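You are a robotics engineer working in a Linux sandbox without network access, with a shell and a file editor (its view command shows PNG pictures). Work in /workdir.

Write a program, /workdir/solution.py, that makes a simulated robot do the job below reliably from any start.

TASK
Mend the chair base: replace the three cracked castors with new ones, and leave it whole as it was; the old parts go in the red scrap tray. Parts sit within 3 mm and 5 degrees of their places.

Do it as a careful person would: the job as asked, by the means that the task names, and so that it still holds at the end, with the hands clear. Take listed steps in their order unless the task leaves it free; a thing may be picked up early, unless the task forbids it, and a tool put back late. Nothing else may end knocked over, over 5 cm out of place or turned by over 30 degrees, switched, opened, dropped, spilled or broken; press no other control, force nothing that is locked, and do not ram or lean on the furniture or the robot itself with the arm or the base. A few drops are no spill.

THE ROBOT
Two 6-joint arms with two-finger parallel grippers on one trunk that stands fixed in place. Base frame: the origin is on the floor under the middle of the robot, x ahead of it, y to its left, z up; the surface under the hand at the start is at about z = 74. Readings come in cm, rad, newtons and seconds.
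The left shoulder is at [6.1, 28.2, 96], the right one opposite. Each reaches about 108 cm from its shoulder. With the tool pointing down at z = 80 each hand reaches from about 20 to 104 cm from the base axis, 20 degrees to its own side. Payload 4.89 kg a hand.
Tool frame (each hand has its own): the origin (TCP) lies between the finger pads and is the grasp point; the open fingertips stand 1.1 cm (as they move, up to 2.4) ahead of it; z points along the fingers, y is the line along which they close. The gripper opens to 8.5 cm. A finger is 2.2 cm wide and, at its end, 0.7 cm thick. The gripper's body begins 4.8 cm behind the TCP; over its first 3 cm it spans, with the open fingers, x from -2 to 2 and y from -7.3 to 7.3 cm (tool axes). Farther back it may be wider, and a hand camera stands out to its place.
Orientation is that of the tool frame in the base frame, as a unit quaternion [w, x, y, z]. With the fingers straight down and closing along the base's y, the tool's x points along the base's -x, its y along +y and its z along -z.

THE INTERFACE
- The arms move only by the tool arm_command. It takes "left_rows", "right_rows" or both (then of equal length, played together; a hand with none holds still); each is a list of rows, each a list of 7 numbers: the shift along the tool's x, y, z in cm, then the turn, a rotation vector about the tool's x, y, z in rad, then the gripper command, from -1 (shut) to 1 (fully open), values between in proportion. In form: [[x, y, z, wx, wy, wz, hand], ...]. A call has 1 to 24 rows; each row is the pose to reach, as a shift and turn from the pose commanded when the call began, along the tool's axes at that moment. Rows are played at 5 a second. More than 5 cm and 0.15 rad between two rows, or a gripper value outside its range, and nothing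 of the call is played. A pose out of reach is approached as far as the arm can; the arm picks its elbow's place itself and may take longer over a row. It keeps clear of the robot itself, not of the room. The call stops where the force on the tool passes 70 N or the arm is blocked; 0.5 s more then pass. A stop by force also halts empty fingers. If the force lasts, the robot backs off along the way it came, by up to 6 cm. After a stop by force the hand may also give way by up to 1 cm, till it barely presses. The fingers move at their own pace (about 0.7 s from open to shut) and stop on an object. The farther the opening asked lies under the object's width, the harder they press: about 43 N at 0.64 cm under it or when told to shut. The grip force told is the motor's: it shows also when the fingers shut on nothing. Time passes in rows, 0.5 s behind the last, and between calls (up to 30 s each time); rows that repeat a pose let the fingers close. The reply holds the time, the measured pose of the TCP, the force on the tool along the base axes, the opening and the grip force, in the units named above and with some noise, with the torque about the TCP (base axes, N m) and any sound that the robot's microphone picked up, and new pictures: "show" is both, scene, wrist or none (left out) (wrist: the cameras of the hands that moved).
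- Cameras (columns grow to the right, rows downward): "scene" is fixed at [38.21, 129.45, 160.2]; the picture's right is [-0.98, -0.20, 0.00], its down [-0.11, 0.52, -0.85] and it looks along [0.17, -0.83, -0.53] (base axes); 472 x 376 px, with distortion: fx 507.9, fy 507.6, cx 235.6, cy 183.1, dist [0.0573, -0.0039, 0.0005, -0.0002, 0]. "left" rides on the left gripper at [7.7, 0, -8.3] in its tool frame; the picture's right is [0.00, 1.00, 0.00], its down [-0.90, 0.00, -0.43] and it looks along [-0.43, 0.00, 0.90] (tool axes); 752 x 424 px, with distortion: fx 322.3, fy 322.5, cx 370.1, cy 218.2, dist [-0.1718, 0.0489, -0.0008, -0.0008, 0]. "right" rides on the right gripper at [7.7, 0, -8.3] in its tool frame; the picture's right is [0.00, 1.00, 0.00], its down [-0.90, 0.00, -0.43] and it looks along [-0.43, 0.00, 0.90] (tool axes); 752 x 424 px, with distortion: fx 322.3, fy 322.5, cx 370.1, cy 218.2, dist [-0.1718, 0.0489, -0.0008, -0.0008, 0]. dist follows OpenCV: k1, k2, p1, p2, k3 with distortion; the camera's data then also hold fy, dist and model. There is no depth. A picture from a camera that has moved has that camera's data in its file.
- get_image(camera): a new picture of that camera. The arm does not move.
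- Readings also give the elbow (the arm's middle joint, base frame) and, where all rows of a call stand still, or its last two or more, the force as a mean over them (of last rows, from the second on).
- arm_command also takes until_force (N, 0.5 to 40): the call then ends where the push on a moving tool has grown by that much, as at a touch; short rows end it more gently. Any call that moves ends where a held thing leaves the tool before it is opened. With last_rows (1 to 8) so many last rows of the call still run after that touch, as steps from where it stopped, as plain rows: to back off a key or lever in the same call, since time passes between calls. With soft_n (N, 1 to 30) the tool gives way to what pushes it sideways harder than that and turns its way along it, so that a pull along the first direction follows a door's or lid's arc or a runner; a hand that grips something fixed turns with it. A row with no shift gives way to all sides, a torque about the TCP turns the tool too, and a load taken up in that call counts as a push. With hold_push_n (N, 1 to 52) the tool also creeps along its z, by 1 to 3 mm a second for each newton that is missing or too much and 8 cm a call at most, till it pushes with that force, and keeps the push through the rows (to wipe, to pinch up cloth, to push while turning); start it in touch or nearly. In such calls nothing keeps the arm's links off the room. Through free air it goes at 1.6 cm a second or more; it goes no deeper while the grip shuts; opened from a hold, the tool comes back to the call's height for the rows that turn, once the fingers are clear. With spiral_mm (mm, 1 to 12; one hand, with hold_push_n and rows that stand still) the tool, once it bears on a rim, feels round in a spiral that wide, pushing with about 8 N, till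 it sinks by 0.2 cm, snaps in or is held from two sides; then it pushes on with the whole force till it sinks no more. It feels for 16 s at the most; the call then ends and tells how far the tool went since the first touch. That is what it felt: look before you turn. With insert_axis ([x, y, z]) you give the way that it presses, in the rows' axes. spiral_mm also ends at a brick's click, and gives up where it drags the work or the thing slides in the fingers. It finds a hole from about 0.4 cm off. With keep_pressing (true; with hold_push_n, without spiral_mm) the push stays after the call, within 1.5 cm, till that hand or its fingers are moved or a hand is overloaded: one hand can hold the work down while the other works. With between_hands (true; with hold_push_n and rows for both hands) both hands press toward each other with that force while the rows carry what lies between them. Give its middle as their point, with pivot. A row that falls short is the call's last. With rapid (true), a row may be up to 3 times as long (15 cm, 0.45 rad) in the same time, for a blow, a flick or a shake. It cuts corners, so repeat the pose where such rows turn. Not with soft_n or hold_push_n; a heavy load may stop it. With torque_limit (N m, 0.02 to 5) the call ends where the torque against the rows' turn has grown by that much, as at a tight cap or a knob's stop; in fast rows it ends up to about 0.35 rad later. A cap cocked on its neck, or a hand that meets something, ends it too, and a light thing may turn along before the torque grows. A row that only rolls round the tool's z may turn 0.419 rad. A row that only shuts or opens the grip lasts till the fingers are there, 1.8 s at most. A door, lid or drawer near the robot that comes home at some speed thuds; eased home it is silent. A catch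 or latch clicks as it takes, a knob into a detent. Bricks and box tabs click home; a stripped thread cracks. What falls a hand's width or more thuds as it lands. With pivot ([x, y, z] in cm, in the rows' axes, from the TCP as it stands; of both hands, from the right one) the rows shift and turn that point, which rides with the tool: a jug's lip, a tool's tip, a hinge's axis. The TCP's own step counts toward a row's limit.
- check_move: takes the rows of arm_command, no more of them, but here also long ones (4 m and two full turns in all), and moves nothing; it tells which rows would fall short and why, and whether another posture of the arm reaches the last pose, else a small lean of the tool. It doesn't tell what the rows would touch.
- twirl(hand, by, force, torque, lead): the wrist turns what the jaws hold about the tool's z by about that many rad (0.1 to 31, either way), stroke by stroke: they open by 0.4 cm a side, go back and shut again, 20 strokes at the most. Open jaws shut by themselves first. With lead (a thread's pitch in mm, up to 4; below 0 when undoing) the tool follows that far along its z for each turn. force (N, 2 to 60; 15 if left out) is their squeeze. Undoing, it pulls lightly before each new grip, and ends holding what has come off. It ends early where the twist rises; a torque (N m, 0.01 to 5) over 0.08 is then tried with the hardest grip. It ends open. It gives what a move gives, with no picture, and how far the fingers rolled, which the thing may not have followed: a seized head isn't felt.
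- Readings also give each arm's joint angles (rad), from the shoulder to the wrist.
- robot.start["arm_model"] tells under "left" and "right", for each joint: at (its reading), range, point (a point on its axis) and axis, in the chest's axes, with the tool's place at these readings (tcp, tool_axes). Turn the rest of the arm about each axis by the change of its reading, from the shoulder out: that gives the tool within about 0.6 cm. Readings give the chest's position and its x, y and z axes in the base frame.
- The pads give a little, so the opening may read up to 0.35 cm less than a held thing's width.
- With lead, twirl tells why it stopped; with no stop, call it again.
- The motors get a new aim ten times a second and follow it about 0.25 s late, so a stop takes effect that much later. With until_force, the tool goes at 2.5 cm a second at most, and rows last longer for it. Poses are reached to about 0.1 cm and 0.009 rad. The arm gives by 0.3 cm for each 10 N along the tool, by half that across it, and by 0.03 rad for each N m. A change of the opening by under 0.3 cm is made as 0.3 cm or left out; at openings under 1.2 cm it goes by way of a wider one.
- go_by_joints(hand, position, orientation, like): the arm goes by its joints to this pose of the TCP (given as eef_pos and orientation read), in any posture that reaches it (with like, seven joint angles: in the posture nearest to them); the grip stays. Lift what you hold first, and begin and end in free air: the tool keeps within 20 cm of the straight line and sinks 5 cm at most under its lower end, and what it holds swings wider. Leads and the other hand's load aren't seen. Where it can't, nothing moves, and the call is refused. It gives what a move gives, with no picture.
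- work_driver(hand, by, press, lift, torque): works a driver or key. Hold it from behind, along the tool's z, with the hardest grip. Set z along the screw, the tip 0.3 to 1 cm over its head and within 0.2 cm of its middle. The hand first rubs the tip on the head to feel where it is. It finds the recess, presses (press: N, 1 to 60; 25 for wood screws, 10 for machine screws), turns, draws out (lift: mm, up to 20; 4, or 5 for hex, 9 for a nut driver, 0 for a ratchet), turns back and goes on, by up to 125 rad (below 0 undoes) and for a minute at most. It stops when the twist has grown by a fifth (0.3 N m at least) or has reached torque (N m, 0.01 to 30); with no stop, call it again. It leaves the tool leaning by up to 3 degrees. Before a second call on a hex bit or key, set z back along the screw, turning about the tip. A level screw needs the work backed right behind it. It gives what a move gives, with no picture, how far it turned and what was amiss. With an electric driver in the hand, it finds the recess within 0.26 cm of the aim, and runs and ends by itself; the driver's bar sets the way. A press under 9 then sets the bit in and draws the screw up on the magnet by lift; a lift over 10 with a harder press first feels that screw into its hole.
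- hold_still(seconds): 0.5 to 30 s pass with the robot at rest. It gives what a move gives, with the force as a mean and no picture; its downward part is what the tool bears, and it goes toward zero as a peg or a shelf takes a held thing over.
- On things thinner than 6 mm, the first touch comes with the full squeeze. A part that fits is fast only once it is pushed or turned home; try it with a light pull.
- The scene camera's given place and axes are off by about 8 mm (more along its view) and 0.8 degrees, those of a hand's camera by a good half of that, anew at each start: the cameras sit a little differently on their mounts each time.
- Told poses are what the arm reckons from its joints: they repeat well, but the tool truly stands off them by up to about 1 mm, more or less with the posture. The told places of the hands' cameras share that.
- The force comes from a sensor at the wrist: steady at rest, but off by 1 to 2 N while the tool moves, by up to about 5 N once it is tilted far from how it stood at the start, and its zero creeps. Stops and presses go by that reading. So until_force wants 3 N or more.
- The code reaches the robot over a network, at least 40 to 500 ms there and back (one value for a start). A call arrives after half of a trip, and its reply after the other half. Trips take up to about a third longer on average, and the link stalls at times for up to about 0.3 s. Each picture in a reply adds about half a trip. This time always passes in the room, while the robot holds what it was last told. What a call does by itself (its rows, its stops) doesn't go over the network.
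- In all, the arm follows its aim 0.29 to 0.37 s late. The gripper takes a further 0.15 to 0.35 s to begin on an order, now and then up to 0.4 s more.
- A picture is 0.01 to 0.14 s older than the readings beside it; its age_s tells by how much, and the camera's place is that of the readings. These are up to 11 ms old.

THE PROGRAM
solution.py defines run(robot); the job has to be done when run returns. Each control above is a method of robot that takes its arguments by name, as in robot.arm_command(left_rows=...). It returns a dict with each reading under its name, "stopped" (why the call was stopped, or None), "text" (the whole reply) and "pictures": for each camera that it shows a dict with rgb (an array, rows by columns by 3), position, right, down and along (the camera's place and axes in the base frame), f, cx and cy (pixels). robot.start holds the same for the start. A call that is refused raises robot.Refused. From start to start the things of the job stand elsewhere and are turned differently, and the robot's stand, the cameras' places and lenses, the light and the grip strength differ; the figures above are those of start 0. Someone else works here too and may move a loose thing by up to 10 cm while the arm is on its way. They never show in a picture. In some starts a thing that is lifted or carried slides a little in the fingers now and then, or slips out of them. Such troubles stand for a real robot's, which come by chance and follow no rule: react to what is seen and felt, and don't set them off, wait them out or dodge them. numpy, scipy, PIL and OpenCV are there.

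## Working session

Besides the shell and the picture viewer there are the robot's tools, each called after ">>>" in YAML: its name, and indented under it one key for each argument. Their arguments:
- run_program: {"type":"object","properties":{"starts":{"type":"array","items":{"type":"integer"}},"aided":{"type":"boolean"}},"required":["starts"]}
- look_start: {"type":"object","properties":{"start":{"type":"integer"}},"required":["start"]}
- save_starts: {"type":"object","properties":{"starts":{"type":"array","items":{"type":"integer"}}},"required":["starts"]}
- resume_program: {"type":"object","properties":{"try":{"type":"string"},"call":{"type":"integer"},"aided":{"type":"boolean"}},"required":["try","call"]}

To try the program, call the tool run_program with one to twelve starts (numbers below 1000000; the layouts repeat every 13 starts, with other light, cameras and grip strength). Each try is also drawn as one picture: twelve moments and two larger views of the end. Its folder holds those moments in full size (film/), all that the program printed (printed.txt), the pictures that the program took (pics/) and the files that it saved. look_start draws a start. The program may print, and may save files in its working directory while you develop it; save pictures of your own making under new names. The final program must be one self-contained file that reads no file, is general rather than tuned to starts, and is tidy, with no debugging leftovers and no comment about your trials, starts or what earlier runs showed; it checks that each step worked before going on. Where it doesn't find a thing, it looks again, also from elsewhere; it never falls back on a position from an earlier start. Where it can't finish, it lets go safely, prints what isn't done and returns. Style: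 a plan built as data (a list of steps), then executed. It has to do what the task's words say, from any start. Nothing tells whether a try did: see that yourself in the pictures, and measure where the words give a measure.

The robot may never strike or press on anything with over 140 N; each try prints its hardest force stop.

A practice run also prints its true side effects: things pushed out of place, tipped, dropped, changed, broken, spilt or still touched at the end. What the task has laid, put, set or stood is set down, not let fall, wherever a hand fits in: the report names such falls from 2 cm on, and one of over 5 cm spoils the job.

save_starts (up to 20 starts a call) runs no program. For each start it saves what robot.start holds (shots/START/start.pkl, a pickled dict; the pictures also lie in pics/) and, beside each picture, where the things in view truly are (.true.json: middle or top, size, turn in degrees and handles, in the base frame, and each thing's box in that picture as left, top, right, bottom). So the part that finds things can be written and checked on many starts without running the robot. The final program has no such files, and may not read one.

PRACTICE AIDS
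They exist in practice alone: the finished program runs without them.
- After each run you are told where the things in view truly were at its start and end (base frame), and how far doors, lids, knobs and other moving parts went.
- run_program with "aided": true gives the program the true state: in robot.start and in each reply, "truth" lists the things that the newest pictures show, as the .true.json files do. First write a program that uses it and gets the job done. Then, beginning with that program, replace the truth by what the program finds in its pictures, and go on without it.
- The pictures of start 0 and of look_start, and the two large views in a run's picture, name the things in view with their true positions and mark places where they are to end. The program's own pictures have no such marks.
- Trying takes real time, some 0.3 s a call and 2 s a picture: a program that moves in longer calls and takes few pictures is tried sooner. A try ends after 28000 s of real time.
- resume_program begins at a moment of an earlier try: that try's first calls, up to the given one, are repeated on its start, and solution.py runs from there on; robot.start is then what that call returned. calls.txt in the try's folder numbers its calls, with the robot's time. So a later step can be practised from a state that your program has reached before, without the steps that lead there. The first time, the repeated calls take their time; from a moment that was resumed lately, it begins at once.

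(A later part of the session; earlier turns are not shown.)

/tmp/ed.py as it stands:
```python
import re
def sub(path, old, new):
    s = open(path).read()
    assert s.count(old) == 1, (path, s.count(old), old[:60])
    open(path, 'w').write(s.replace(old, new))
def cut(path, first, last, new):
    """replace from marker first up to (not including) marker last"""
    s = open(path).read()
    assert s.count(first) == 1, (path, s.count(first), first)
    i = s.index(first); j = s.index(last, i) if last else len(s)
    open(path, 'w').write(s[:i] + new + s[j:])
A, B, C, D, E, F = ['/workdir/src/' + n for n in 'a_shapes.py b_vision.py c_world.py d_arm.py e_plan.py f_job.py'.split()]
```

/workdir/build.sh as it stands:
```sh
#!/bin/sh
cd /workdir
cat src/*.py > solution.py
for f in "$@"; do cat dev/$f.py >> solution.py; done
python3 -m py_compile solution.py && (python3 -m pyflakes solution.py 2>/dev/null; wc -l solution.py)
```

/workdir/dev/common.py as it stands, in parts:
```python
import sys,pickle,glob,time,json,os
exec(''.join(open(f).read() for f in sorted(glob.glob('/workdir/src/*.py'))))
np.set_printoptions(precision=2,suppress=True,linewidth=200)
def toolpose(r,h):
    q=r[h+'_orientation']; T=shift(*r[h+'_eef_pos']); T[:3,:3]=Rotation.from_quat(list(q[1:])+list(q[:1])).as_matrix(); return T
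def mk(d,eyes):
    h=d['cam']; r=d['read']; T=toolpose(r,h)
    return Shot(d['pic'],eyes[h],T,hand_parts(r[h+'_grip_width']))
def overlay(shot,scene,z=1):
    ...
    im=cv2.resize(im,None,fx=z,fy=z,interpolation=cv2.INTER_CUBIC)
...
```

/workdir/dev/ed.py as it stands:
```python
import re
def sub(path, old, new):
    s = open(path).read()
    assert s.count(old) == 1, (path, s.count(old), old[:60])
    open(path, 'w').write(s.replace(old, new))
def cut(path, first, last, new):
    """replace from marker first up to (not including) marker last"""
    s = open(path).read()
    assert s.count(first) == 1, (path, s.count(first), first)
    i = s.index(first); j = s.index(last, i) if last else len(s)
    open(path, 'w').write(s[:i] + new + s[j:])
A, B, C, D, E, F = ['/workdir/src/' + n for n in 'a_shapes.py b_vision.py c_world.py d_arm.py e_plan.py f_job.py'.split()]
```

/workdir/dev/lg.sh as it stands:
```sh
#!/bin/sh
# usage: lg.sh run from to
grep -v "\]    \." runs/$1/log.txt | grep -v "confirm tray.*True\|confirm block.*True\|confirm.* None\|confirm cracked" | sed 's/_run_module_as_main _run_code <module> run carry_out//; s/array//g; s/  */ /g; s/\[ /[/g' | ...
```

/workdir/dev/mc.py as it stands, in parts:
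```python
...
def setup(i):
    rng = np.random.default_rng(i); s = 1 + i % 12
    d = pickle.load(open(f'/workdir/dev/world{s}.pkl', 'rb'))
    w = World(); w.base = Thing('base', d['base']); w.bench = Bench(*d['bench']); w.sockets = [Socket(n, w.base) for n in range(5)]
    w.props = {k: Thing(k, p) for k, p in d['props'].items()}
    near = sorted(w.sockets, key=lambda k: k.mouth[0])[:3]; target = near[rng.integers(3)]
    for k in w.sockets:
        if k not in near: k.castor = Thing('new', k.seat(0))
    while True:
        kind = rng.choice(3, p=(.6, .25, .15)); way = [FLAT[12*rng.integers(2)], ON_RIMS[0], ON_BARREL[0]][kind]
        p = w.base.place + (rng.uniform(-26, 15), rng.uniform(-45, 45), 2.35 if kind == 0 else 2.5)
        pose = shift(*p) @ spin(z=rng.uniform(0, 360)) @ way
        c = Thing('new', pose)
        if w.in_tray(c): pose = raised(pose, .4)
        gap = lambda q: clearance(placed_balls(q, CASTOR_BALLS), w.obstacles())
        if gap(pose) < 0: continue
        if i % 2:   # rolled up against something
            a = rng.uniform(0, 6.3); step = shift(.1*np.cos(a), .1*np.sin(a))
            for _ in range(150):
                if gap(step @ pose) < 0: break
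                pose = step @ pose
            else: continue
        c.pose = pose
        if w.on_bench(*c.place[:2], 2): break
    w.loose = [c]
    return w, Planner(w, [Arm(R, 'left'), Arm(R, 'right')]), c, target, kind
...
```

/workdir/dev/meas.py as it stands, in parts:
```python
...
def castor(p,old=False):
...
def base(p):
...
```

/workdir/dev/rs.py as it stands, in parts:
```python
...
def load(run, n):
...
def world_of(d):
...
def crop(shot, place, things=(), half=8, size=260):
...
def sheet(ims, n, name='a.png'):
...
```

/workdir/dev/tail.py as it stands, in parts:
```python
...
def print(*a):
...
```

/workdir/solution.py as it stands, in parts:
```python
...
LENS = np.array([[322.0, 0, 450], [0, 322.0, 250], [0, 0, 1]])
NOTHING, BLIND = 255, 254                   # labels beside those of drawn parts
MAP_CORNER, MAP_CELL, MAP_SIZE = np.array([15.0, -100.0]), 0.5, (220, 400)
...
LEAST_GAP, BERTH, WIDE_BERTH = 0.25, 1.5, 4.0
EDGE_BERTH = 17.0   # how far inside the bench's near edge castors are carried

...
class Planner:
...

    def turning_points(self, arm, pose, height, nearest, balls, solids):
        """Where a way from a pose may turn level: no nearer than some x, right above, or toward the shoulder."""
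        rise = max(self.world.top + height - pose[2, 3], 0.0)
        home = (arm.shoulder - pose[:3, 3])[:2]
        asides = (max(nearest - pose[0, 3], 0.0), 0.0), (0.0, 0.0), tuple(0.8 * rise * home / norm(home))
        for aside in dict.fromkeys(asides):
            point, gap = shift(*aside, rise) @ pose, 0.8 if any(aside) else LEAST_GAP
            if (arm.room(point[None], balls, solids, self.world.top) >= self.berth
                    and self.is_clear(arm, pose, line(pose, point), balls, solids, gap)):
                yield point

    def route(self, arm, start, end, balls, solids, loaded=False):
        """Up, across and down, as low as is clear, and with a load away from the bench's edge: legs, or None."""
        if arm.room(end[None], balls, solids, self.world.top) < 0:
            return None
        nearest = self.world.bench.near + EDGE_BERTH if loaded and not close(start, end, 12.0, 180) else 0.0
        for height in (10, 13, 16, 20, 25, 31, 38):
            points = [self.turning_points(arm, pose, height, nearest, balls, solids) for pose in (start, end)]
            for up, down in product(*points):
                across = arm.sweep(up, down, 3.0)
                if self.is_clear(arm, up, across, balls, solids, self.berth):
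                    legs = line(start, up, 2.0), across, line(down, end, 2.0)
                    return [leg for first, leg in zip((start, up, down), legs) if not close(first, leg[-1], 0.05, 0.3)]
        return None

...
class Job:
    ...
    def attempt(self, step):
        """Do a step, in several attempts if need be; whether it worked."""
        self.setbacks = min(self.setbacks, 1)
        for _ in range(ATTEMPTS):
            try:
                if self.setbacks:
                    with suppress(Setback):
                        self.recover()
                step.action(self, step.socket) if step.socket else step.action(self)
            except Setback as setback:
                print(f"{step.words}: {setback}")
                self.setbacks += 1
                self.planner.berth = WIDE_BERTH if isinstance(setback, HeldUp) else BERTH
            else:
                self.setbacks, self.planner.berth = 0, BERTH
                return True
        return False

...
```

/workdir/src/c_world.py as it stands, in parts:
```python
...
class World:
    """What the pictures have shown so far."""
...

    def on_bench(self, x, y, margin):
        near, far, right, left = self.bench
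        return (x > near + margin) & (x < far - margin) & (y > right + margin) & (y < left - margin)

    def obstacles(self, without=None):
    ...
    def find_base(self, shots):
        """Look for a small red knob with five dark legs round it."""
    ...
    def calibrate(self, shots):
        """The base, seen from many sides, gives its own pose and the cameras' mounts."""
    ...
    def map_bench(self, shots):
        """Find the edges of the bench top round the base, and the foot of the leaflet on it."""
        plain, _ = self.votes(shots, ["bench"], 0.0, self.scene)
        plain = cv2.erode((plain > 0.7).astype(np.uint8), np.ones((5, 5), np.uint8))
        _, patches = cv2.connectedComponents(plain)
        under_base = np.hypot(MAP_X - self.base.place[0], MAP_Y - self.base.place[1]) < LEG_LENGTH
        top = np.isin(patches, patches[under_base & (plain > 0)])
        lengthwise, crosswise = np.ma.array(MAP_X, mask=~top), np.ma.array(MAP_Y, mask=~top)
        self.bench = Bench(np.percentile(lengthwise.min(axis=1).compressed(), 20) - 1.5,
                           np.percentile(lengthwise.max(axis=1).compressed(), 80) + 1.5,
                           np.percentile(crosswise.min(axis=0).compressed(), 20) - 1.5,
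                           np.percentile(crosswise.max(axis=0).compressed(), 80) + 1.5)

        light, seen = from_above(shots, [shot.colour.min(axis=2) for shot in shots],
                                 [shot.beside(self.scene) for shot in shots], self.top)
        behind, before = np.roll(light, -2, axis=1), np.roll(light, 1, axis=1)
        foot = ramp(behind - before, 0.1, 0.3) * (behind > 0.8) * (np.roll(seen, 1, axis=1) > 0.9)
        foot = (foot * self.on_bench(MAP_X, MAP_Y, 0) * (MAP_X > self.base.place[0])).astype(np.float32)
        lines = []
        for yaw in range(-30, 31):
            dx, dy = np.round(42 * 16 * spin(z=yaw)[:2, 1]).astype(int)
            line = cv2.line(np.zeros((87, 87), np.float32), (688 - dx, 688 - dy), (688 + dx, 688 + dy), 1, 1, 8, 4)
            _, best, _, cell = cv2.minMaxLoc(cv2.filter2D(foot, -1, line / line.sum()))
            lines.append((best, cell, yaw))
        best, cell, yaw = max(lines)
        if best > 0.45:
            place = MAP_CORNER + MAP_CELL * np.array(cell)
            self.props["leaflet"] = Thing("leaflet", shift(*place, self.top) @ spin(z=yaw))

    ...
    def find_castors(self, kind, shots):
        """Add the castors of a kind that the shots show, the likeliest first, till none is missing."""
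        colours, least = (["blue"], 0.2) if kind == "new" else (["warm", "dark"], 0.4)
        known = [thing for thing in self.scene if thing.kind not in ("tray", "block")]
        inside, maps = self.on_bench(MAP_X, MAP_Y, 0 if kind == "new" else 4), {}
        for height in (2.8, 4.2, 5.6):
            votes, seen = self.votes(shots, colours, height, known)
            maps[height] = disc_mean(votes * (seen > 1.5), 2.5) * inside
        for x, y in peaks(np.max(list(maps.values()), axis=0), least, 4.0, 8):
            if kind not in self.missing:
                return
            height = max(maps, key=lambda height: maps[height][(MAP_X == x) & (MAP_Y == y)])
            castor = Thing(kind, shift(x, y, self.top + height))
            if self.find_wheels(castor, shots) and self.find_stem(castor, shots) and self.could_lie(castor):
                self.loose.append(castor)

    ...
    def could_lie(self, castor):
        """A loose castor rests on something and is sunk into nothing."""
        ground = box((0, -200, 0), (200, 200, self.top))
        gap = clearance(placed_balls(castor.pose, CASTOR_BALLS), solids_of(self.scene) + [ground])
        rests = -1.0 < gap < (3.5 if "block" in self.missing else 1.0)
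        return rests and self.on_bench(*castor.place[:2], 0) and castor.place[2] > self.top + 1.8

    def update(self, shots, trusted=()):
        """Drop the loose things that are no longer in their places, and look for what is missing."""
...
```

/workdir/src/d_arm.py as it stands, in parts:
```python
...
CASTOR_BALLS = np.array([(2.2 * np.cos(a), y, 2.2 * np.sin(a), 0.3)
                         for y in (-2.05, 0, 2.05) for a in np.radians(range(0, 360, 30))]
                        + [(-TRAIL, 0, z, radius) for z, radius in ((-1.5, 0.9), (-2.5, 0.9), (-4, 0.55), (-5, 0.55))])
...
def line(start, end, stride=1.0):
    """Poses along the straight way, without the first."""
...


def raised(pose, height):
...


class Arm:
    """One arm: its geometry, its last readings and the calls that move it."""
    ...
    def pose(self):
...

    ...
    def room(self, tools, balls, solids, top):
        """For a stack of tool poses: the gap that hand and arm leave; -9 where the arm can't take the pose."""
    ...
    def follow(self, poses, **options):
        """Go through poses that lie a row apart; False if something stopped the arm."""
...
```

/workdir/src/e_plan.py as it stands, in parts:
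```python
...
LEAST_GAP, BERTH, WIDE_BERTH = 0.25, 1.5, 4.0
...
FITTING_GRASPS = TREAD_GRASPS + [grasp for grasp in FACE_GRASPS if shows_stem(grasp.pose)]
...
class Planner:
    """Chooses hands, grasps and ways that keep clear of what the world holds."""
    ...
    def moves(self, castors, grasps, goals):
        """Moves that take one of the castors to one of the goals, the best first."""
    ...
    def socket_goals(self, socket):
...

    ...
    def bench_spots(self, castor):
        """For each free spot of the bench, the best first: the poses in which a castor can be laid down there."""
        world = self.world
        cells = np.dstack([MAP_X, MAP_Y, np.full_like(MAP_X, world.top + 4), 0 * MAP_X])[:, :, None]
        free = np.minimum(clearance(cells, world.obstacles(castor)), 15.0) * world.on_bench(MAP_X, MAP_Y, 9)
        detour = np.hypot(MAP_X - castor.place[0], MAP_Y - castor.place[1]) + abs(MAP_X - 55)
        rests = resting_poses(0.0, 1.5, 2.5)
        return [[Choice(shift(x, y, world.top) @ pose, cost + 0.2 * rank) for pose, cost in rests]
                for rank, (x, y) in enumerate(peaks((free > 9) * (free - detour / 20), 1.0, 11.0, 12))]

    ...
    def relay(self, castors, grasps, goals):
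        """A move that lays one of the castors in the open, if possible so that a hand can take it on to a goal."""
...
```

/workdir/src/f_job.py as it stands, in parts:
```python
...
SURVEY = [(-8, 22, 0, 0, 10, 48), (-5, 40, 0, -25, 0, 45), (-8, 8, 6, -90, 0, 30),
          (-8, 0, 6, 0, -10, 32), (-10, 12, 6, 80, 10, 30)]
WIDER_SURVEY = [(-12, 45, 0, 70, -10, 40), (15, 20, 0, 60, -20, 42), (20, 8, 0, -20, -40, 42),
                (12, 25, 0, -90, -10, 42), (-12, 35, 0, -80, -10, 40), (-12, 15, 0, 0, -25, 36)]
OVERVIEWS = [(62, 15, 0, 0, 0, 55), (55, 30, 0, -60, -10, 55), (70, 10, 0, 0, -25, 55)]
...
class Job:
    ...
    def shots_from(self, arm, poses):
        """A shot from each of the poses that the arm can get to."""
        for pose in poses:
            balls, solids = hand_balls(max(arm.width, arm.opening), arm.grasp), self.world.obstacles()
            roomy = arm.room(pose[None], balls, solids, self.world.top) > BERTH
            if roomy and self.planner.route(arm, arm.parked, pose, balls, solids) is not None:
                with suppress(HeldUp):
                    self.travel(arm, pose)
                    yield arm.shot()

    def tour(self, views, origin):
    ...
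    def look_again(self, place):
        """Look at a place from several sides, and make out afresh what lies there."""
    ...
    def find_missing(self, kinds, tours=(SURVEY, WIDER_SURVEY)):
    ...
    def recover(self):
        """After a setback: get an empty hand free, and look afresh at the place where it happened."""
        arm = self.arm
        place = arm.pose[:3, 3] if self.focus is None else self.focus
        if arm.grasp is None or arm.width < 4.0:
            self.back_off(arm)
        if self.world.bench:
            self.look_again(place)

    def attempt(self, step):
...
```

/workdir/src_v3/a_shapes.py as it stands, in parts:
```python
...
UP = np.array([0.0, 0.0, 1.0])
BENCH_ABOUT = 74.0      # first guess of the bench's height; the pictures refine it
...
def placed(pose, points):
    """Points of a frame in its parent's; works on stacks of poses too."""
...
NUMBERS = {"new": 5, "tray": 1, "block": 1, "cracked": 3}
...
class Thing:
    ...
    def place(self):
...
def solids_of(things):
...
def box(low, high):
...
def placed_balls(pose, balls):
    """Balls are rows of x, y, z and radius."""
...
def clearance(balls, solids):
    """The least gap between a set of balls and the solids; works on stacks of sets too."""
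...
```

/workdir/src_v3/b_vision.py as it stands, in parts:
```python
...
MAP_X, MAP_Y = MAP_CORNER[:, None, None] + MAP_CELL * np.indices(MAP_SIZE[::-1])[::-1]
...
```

```bash
cd /workdir && cat > dev/t2.py <<'E'
exec(open('/workdir/dev/rs.py').read())
class R: start = pickle.load(open('/workdir/shots/5/start.pkl', 'rb'))
shots = [load('020_start72', n) for n in (20, 21, 22, 23)]
w = world_of(shots[-1].d); P = Planner(w, [Arm(R, 'left'), Arm(R, 'right')])
print(w.bench, w.top, w.missing)
World.could_lie = lambda self, c: True
w.find_castors('new', shots); c = w.loose[-1]; print(c.pose, placed(c.pose, np.array([-.19, 0, -1.5])), 'lowest', (lambda b: (b[:, 2]-b[:, 3]).min() - w.top)(placed_balls(c.pose, CASTOR_BALLS)))
sheet([crop(s, c.place, th, 8, 300) for th in ([], [c]) for s in shots], 4)
t = time.time()
m = next(P.moves([c], FITTING_GRASPS, P.socket_goals(w.sockets[1])), None); print('direct', m and (m.arm.hand, (c.pose @ m.grasp)))
m = P.relay([c], FITTING_GRASPS, P.socket_goals(w.sockets[1])); print('relay', m and (m.arm.hand, (c.pose @ m.grasp), m.grasp), time.time() - t)
E
export OMP_NUM_THREADS=1 OPENBLAS_NUM_THREADS=1; python3 dev/t2.py
```

```text
Bench(near=np.float64(44.5), far=np.float64(114.5), right=np.float64(-61.5), left=np.float64(61.0)) 73.97314343795871 ['new']
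[[-0.65  0.   -0.76 68.87]
 [-0.56 -0.68  0.47 62.4 ]
 [-0.52  0.73  0.45 75.7 ]
 [ 0.    0.    0.    1.  ]] [[70.14 61.8  75.13]] lowest -1.5469837726452482
direct None
relay ('left', array([[-0.43, -0.9 , -0.  , 68.88],
       [-0.66,  0.31,  0.68, 60.28],
       [-0.62,  0.3 , -0.73, 77.96],
       [ 0.  ,  0.  ,  0.  ,  1.  ]]), array([[ 0.97,  0.26, -0.  ,  0.  ],
       [-0.  , -0.  , -1.  ,  3.1 ],
       [-0.26,  0.97, -0.  ,  0.  ],
       [ 0.  ,  0.  ,  0.  ,  1.  ]])) 1.613342523574829
```

View /workdir/a.png

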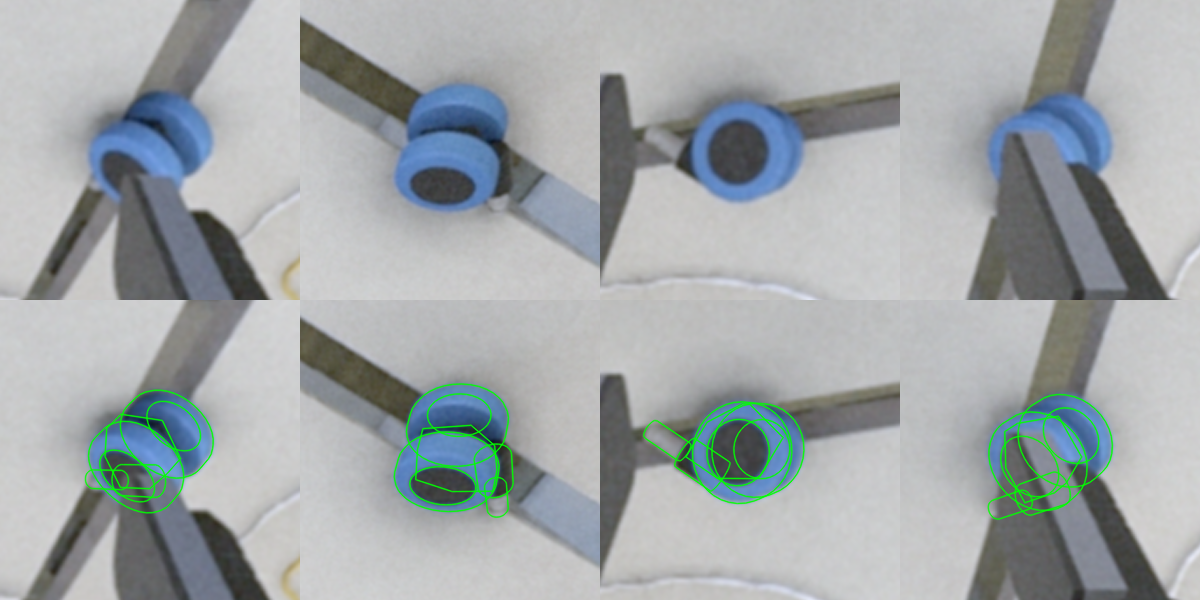

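```bash
cd /workdir && grep -n "on_bench" src/*.py | cut -c1-170; python3 - <<'E'
exec(open('/workdir/dev/ed.py').read())
sub(C, '''    def on_bench(self, x, y, margin):
        near, far, right, left = self.bench
        return (x > near + margin) & (x < far - margin) & (y > right + margin) & (y < left - margin)
''', '''    def on_bench(self, x, y, margin=0.0, side_margin=0.0):
        near, far, right, left = self.bench
        return (x > near + margin) & (x < far - margin) & (y > right + side_margin) & (y < left - side_margin)
''')
sub(C, "self.on_bench(MAP_X, MAP_Y, 0) * (MAP_X", "self.on_bench(MAP_X, MAP_Y) * (MAP_X")
sub(C, '''        inside, maps = self.on_bench(MAP_X, MAP_Y, 0 if kind == "new" else 4), {}
''', '''        likely, maps = 0.7 * self.on_bench(MAP_X, MAP_Y, 0, -10) + 0.3 * self.on_bench(MAP_X, MAP_Y, 4, 4), {}
''')
sub(C, "2.5) * inside", "2.5) * likely")
sub(C, '''        """A loose castor rests on something and is sunk into nothing."""
        ground = box((0, -200, 0), (200, 200, self.top))
        gap = clearance(placed_balls(castor.pose, CASTOR_BALLS), solids_of(self.scene) + [ground])
        rests = -1.0 < gap < (3.5 if "block" in self.missing else 1.0)
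        return rests and self.on_bench(*castor.place[:2], 0) and castor.place[2] > self.top + 1.8
''', '''        """A loose castor rests on something, and is sunk into nothing but the slots beside the bench."""
        x, y, z = castor.place
        ground = box((0, -200, 0), (200, 200, self.top))
        gap = clearance(placed_balls(castor.pose, CASTOR_BALLS), solids_of(self.scene) + [ground])
        deepest, lowest = (1.0, 1.8) if self.on_bench(x, y, 0, 3) else (3.5, 0.8)
        rests = -deepest < gap < (3.5 if "block" in self.missing else 1.0)
        return rests and self.on_bench(x, y, 0, -10) and z > self.top + lowest
''')
sub(E, "world.on_bench(MAP_X, MAP_Y, 9)", "world.on_bench(MAP_X, MAP_Y, 9, 9)")
sub(F, '''            roomy = arm.room(pose[None], balls, solids, self.world.top) > BERTH
            if roomy and self.planner''', '''            roomy = arm.room(pose[None], balls, solids, self.world.top) > BERTH
            safe = arm.grasp is None or self.world.on_bench(*pose[:2, 3], 6, 6)
            if roomy and safe and self.planner''')
sub(F, '''        if self.world.bench:
            self.look_again(place)
''', '''        to_lay_aside = self.world.held and self.world.held.kind == "new" and self.setbacks == 1
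        if self.world.bench and not to_lay_aside:
            self.look_again(place)
''')
E
sed -i 's/w.on_bench(\*c.place\[:2\], 2)/w.on_bench(*c.place[:2], 2, 2)/' dev/mc.py
cat > dev/resume.py <<'E'
def _survey(self):
    world = self.world
    for arm in self.arms: arm.follow(line(arm.pose, raised(arm.pose, max(0, 110-arm.pose[2, 3])), 2.0))
    any(world.find_base([shot]) for shot in self.tour(OVERVIEWS, BENCH_ABOUT * UP))
    shots = list(self.tour(SURVEY, world.base.place))
    world.calibrate(shots); world.map_bench(shots); world.update(shots); self.find_missing(NUMBERS, [WIDER_SURVEY, SURVEY])
    self.seen_to += world.loose
Job.survey = _survey
E
./build.sh tail resume; sed -n 110,116p runs/020_start72/calls.txt | cut -c1-150
```

```text
src/c_world.py:76:    def on_bench(self, x, y, margin):
src/c_world.py:160:        foot = (foot * self.on_bench(MAP_X, MAP_Y, 0) * (MAP_X > self.base.place[0])).astype(np.float32)
src/c_world.py:190:        for x, y in peaks(disc_mean(votes * self.on_bench(MAP_X, MAP_Y, 0), 12.0), 0.1, 12.0, 5):
src/c_world.py:204:        inside, maps = self.on_bench(MAP_X, MAP_Y, 0 if kind == "new" else 4), {}
src/c_world.py:264:        return rests and self.on_bench(*castor.place[:2], 0) and castor.place[2] > self.top + 1.8
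src/e_plan.py:196:        free = np.minimum(clearance(cells, world.obstacles(castor)), 15.0) * world.on_bench(MAP_X, MAP_Y, 9)
1803 solution.py
110 322.4 s arm_command
111 323.9 s arm_command
112 325.8 s arm_command
113 328.3 s arm_command
114 332.8 s arm_command
115 333.1 s get_image
116 337.2 s arm_command
```

```bash
cd /workdir && sed -i 's/self.on_bench(MAP_X, MAP_Y, 0), 12.0)/self.on_bench(MAP_X, MAP_Y), 12.0)/' src/c_world.py && ./build.sh tail resume
```

```text
1803 solution.py
```

>>> resume_program:
  try: "020_start72"
  call: 113

```text
start 72: the program crashed; ended at 328 s after 0 calls; force stops 0; side effects: none; picture: runs/021_start72/film.png
truly, at the start (base frame, cm): blue castor middle [51.9, 50.4, 76.3], turned -13.0 degrees; blue castor middle [58.8, 5.2, 76.3], turned 54.0 degrees; blue castor middle [95.1, -13.9, 84.3], turned -90.0 degrees; blue castor middle [95.1, 13.9, 84.3], turned -90.0 degrees; blue castor middle [76.2, 14.6, 76.3], turned -176.0 degrees; cracked castor middle [52.4, 0.0, 84.3], turned -90.0 degrees; cracked castor middle [68.7, -22.4, 84.3], turned -90.0 degrees; cracked castor middle [68.7, 22.4, 84.3], turned -90.0 degrees; scrap tray top [62.0, -38.5, 74.4], turned -90.0 degrees; castor block middle [58.8, 23.9, 75.4], turned -100.0 degrees; red scrap tray middle [62.0, -38.5, 76.7], turned -90.0 degrees
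truly, at the end (base frame, cm): blue castor middle [70.1, 61.8, 75.2], turned 90.0 degrees; blue castor middle [58.8, 5.2, 76.3], turned 54.0 degrees; blue castor middle [95.1, -13.9, 84.3], turned -90.0 degrees; blue castor middle [95.1, 13.9, 84.3], turned -90.0 degrees; blue castor middle [76.2, 14.6, 76.3], turned -176.0 degrees; cracked castor middle [68.7, -34.9, 76.0], turned 150.0 degrees; cracked castor middle [64.4, -41.8, 76.0], turned 180.0 degrees; cracked castor middle [55.2, -35.1, 76.0], turned -150.0 degrees; scrap tray top [62.0, -38.5, 74.4], turned -90.0 degrees; castor block middle [58.8, 23.9, 75.4], turned -100.0 degrees; white screen lead middle [79.2, 79.0, 74.3]
Traceback (most recent call last):
  File "solution.py", line 1717, in run
    job = Job(robot)
  File "solution.py", line 1759, in g
    try: r = f(self, *a, **k)
             ~^^^^^^^^^^^^^^^
  File "solution.py", line 1249, in __init__
    self.arms = [Arm(robot, "left"), Arm(robot, "right")]
                 ~~~^^^^^^^^^^^^^^^
  File "solution.py", line 884, in __init__
    self.eye = Eye(robot.start["pictures"][hand])
                   ~~~~~~~~~~~~~~~~~~~~~~~^^^^^^
KeyError: 'left'
```

```bash
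cd /workdir && cat >> dev/resume.py <<'E'
_run = run
def run(robot):
    robot.start["pictures"] = {h: robot.get_image(camera=h)["pictures"][h] for h in ("left", "right")}
    _run(robot)
E
./build.sh tail resume
```

```text
1807 solution.py
```

>>> resume_program:
  try: "020_start72"
  call: 113

```text
start 72: the program ran to its end; ended at 1368 s after 416 calls; force stops 0; side effects: none; picture: runs/022_start72/film.png
truly, at the start (base frame, cm): blue castor middle [51.9, 50.4, 76.3], turned -13.0 degrees; blue castor middle [58.8, 5.2, 76.3], turned 54.0 degrees; blue castor middle [95.1, -13.9, 84.3], turned -90.0 degrees; blue castor middle [95.1, 13.9, 84.3], turned -90.0 degrees; blue castor middle [76.2, 14.6, 76.3], turned -176.0 degrees; cracked castor middle [52.4, 0.0, 84.3], turned -90.0 degrees; cracked castor middle [68.7, -22.4, 84.3], turned -90.0 degrees; cracked castor middle [68.7, 22.4, 84.3], turned -90.0 degrees; scrap tray top [62.0, -38.5, 74.4], turned -90.0 degrees; castor block middle [58.8, 23.9, 75.4], turned -100.0 degrees; red scrap tray middle [62.0, -38.5, 76.7], turned -90.0 degrees
truly, at the end (base frame, cm): blue castor middle [52.4, 0.0, 84.3], turned -90.0 degrees; blue castor middle [68.7, -22.4, 84.3], turned -90.0 degrees; blue castor middle [95.1, -13.9, 84.3], turned -90.0 degrees; blue castor middle [95.1, 13.9, 84.3], turned -90.0 degrees; blue castor middle [68.7, 22.4, 84.3], turned -91.0 degrees; cracked castor middle [68.7, -34.9, 76.0], turned 150.0 degrees; cracked castor middle [64.4, -41.8, 76.0], turned 180.0 degrees; cracked castor middle [55.2, -35.1, 76.0], turned -150.0 degrees; scrap tray top [62.0, -38.5, 74.4], turned -90.0 degrees
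stand a new castor in leg 4: the castor no longer lies as it did (1)
stand a new castor in leg 4: the castor does not sit in the hand as it should (2)
The chair base is mended. (3)
```

```bash
cd /workdir && cat dev/bs.py; head -c 1500 dev/bk.py; echo; head -c 1500 dev/bc.py; dev/lg.sh 022_start72 0 420 180 | grep "PICK\|SETBACK\|FEEL\|FAST"
```

```text
# survey benchmark: props and new castors
exec(open('/workdir/dev/rs.py').read())
def one(run):
    shots,w=survey_shots(run); w.loose=[]; old=w.props; w.props={k:v for k,v in old.items() if k=='leaflet'}; t0=time.time(); w.update(shots)
    out=[f"{norm(err('new',c.pose,shots)):.2f}/s{fit_edges(shots,w.scene,{c:(.001,0,0,0,0,0)},(2,),stems=True)[1]:.2f}" for c in w.loose]
    return f"{run[2:].replace('start','')} {time.time()-t0:.0f}s {' '.join(out)} {w.missing or ''}"
runs=[os.path.basename(p) for g in sys.argv[1:] for p in sorted(glob.glob(f'/workdir/runs/{g}*'))]
print(' | '.join(Pool(2).map(one,runs)))
# socket reading benchmark
exec(open('/workdir/dev/rs.py').read())
import re
def one(run):
    out=[]; ends=[int(m) for m in re.findall(r'p(\d+) \d+s\] UPDATE',open(f'/workdir/runs/{run}/log.txt').read())][1:5]
    for e in [None]+ends:
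        if e is None: shots,w=survey_shots(run)
        else: shots=[load(run,n) for n in range(e-3,e+1)]; w=world_of(shots[-1].d)
        for k in w.sockets[1:4]:
            before,k.castor=k.castor,None
            true=[t['name'][0] for t in shots[-1].d['truth']+shots[-2].d['truth']+shots[-3].d['truth'] if 'castor' == t['name'][-6:] and norm(np.array(t['centre'])-k.mouth)<4]
            true=true[0] if true else (before and dict(new='b',cracked='c')[before.kind]) or '-'
            for kind in CASTORS:
                m=Matcher(Thing(kind,k.seat(0)),shots,w.scene)
                if m.in_view>1.2:
                    c=Thing(kind,k.seat(max(np.arange(0,360,6),key=lambda a:m.score(k.seat(a))))); a=m.agreement(c.pose)
                    sh=fit_edges(shots,[*w.scene,c],{c:(.1,.1,.1,0,0,5)},(4,2))[1]
                    out.append((kind,true==dict(new='b',cracked='c')[kind],a,sh))
            k.castor=before
    return out
R=sum(Pool(2).map(one,[f'014_start{s}' for s in (33,34,35,36,37,40,42,43)]),[])
for kind in CASTORS:
    for t in (True,False):
        a=np.array([r[2:] for r in R if r[0]==kind and r[1]==t]); print(kind,t,len(a),np.percentile(a[:,0],(0,10,50,90,100)),np.percentile(a[:,1],(0,10,50,90,100)))
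        if not t: print('  ',a[a
# cracked-castor detector benchmark on the closing tours and some glances
exec(open('/workdir/dev/rs.py').read())
NUMBERS['cracked']=9
def one(job):
    run,ns=job
    if ns is None:
        n=len(glob.glob(f'/workdir/runs/{run}/shot_*.pkl')); ns=range(n-9,n+1)
    shots=[load(run,n) for n in ns]; w=world_of(shots[-1].d); w.loose=[c for c in w.loose if c.kind=='new']; out=[]; t0=time.time()
    f=w.find_stem
    def g(c,shots):
        r=f(c,shots); m=Matcher(c,shots,w.scene); sup,share=fit_edges(shots,[*w.scene,c],{c:(.001,0,0,0,0,0)},(2,),stems=True)
        e=norm(err('cracked',c.pose,shots))
        if w.could_lie(c) or e<3: out.append(f"{'+' if r and w.could_lie(c) else '-'}{e:.1f}:a{m.agreement(c.pose):.2f},s{share:.2f}")
        return r
    w.find_stem=g; w.find_castors('cracked',shots)
    return f'{run} {time.time()-t0:.0f}s '+' '.join(out)
jobs=[(f'012_start{s}',None) for s in (1,3,4,7,9,11,12)]+[('012_start9',range(15,19)),('012_start9',range(78,88)),('009_start3',range(18,22)),('009_start1',range(57,61)),('009_start11',range(31,35)),('009_start11',range(35,39))]
for r in Pool(2).imap(one,jobs): print(r)
[c54 p23 165s] PICK left new [77.65 14.99 76.38] toolz [-0.2 0.94 -0.28] goal [66.31 -24.36 85.83] -110
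[c57 p24 172s] SETBACK the castor no longer lies as it did < _run_module_as_main _run_code <module> run run carry_out attempt stand fetch pick_up take_hold
[c68 p28 199s] PICK left new [60.45 4.99 76.38] toolz [-0. -1. -0.] goal [54.5 51.5 76.38] -60
[c95 p34 273s] PICK left new [54.43 51.45 76.38] toolz [-0.26 -0.77 -0.59] goal [68.72 -21.48 85.83] 30
[c106 p36 326s] SETBACK the castor does not sit in the hand as it should < _run_module_as_main _run_code <module> run run carry_out attempt stand aim measure_grasp
[c138 p45 414s] PICK right new [54.19 -14.99 76.38] toolz [-0.26 -0.77 -0.59] goal [68.99 -22.48 85.83] 0
[c156 p47 463s] FEEL short 2.11 off [-0. -0.05]
[c166 p48 483s] FEEL short 2.15 off [0.07 0.04]
[c177 p49 504s] FEEL short 2.13 off [-0.07 0.1 ]
[c198 p50 544s] FEEL short 0.09 off [-0.14 0.08]
[c223 p50 597s] FAST True
[c225 p50 601s] PICK left new [69.02 62.43 75.53] toolz [0. -1. -0.] goal [54.5 51.5 76.38] 0
[c254 p56 669s] PICK left new [54.43 51.41 76.38] toolz [-0.38 -0.77 -0.52] goal [51.73 1.73 85.83] 60
[c284 p58 757s] FEEL short 0.01 off [-0.02 0.02]
[c310 p58 816s] FAST True
[c312 p58 822s] PICK left new [84.93 19.04 76.38] toolz [0. 1. 0.] goal [54.5 51.5 76.38] -120
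[c336 p64 891s] PICK left new [54.52 51.38 76.38] toolz [-0.26 0.77 -0.59] goal [69.08 22.41 85.83] 0
[c366 p66 968s] FEEL short 0.01 off [-0.02 -0.03]
[c390 p66 1022s] FAST True
```

```bash
cd /workdir && export OMP_NUM_THREADS=1 OPENBLAS_NUM_THREADS=1; python3 dev/bs.py 013; cat > dev/t3.py <<'E'
# false finds: ask for more castors than there are
exec(open('/workdir/dev/rs.py').read())
NUMBERS['cracked']=9; NUMBERS['new']=9
def one(run):
    n=len(glob.glob(f'/workdir/runs/{run}/shot_*.pkl')); shots=[load(run,k) for k in range(n-9,n+1)]; w=world_of(shots[-1].d); k=len(w.loose); t=time.time()
    w.find_castors('new',shots); w.find_castors('cracked',shots)
    return f"{run[-2:]} {time.time()-t:.0f}s {[(c.kind,c.place) for c in w.loose[k:]]}"
print(' | '.join(Pool(2).map(one,[f'020_start{s}' for s in range(69,81)])))
E
python3 dev/t3.py
```

```text
3_20 12s 0.07/s0.80 0.03/s0.82 0.07/s0.80  | 3_21 15s 0.15/s0.81 0.12/s0.82 0.16/s0.83  | 3_22 11s 0.14/s0.84 0.05/s0.83 0.06/s0.82  | 3_23 17s 0.18/s0.80 0.15/s0.84 0.15/s0.75  | 3_24 15s 0.06/s0.80 0.08/s0.84 0.08/s0.80  | 3_25 14s 0.12/s0.78 0.12/s0.83 0.12/s0.83  | 3_26 17s 0.04/s0.74 0.13/s0.83 0.11/s0.81  | 3_27 17s 0.07/s0.70 0.18/s0.80 0.17/s0.75  | 3_28 15s 0.11/s0.85 0.11/s0.83 0.10/s0.83  | 3_29 14s 0.13/s0.78 0.14/s0.79 0.12/s0.81  | 3_31 13s 0.15/s0.79 0.10/s0.83 0.08/s0.85  | 3_32 15s 0.07/s0.75 0.06/s0.83 0.11/s0.83 
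69 42s [] | 70 43s [] | 71 51s [] | 72 46s [('new', array([68.99, 62.43, 75.47]))] | 73 37s [] | 74 37s [] | 75 33s [] | 76 43s [] | 77 47s [] | 78 43s [] | 79 47s [] | 80 34s []
```

```bash
cd /workdir && export OMP_NUM_THREADS=1 OPENBLAS_NUM_THREADS=1; cat > dev/t3.py <<'E'
exec(open('/workdir/dev/rs.py').read())
ims=[]
for run,n in (('020_start76',22),('020_start78',32),('022_start72',36),('022_start72',48)):
    s=load(run,n); c=Thing('new', s.tool@inv(s.d['grasp'])); w=world_of(s.d)
    ims.append(crop(s, placed(c.pose,np.array([-.5,0,-2.]))[0], [w.base,c], 7, 380))
sheet(ims,4)
E
python3 dev/t3.py
```

```text
(no output)
```

View /workdir/a.png

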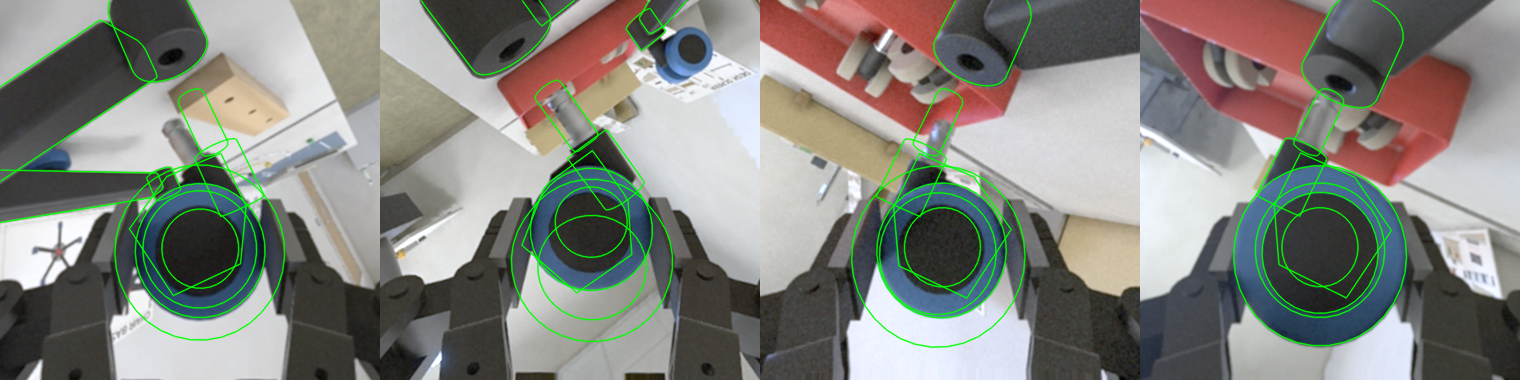

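```bash
cd /workdir && python3 - <<'E'
exec(open('/workdir/dev/ed.py').read())
sub(E, '''    def turning_points(self, arm, pose, height, nearest, balls, solids):''', '''    def turning_points(self, arm, pose, height, nearest, balls, solids, berth):''')
sub(E, "self.world.top) >= self.berth\n", "self.world.top) >= berth\n")
sub(E, '''        for height in (10, 13, 16, 20, 25, 31, 38):
            points = [self.turning_points(arm, pose, height, nearest, balls, solids) for pose in (start, end)]
''', '''        berth = self.berth + LOAD_BERTH * loaded
        for height in (10, 13, 16, 18, 21, 25, 31, 38):
            points = [self.turning_points(arm, pose, height, nearest, balls, solids, berth) for pose in (start, end)]
''')
sub(E, "balls, solids, self.berth):", "balls, solids, berth):")
sub(E, '''EDGE_BERTH = 17.0 ''', '''LOAD_BERTH = 1.5    # more room for a carried castor, which may slide in the fingers
EDGE_BERTH = 17.0 ''')
sub(F, "WIDE_BERTH if isinstance(setback, HeldUp) else BERTH", "WIDE_BERTH if isinstance(setback, HeldUp) or self.world.held else BERTH")
E
./build.sh; awk 'length > 120' solution.py; grep -n "print(\|open(\|truth\|pickle\|imwrite\|dbg\|debug\|TODO" solution.py; grep -n -i "#.*\(trial\|start [0-9]\|run [0-9]\|earlier\)" solution.py
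python3 - <<'E'
import ast, re
s = open('/workdir/solution.py').read(); t = ast.parse(s)
names = set()
for n in ast.walk(t):
    if isinstance(n, (ast.FunctionDef, ast.ClassDef)): names.add(n.name)
    if isinstance(n, ast.Name) and isinstance(n.ctx, ast.Store): names.add(n.id)
    if isinstance(n, ast.Attribute) and isinstance(n.ctx, ast.Store): names.add(n.attr)
    if isinstance(n, ast.alias): names.add(n.asname or n.name)
print('used once:', [n for n in names if len(re.findall(r'\b%s\b' % re.escape(n), s)) < 2])
for f in ast.walk(t):
    if isinstance(f, ast.FunctionDef):
        st = {n.id for n in ast.walk(f) if isinstance(n, ast.Name) and isinstance(n.ctx, ast.Store)} | {a.arg for a in f.args.args}
        ld = {n.id for n in ast.walk(f) if isinstance(n, ast.Name) and isinstance(n.ctx, ast.Load)}
        if st - ld - {'_', 'self'}: print(f.name, st - ld - {'_', 'self'})
E
md5sum solution.py; tail -15 solution.py
```

```text
1729 solution.py
1685:                print(f"{step.words}: {setback}")
1729:    print("\n".join(f"NOT DONE: {step.words}" for step in undone) or "The chair base is mended.")
used once: ['BLIND', 'run']
89be16e6dac8c9db042477939bc16ae1  solution.py
    return plan


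def run(robot):
    job = Job(robot)
    plan = [Step("survey the bench", Job.survey)]
    if job.carry_out(plan):
        plan = mending_plan(job.world)
        for _ in range(ROUNDS):
            if plan:
                job.carry_out(plan + [Step("look the work over", Job.inspect)])
                plan = mending_plan(job.world)
    ending = [Step("take the hands away", Job.withdraw)]
    undone = plan if job.carry_out(ending) else plan + ending
    print("\n".join(f"NOT DONE: {step.words}" for step in undone) or "The chair base is mended.")
```

```bash
cd /workdir && python3 - <<'E'
exec(open('/workdir/dev/ed.py').read())
sub(B, "NOTHING, BLIND = 255, 254                   # labels beside those of drawn parts", "NOTHING = 255                               # the label of pixels where no part is drawn")
E
./build.sh; md5sum solution.py; sed -n 533,542p solution.py
```

```text
1729 solution.py
eef9c96984d19653fd3306478fec6389  solution.py
                    visible += len(found)
        values = least_squares(misfit, values, args=(matches, max(0.5, span / 4)), max_nfev=12).x
        adopt(values)
    support = np.exp(-misfit(values, matches, 1.0)[len(values):] ** 2).sum()
    return support, support / visible

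# ------------------------------------------------------- what is on the bench

AGREEMENT = {"base": 0.55, "tray": 0.55, "block": 0.6, "new": 0.55, "cracked": 0.3}
EDGE_SHARE = {"new": 0.42, "cracked": 0.28}
```

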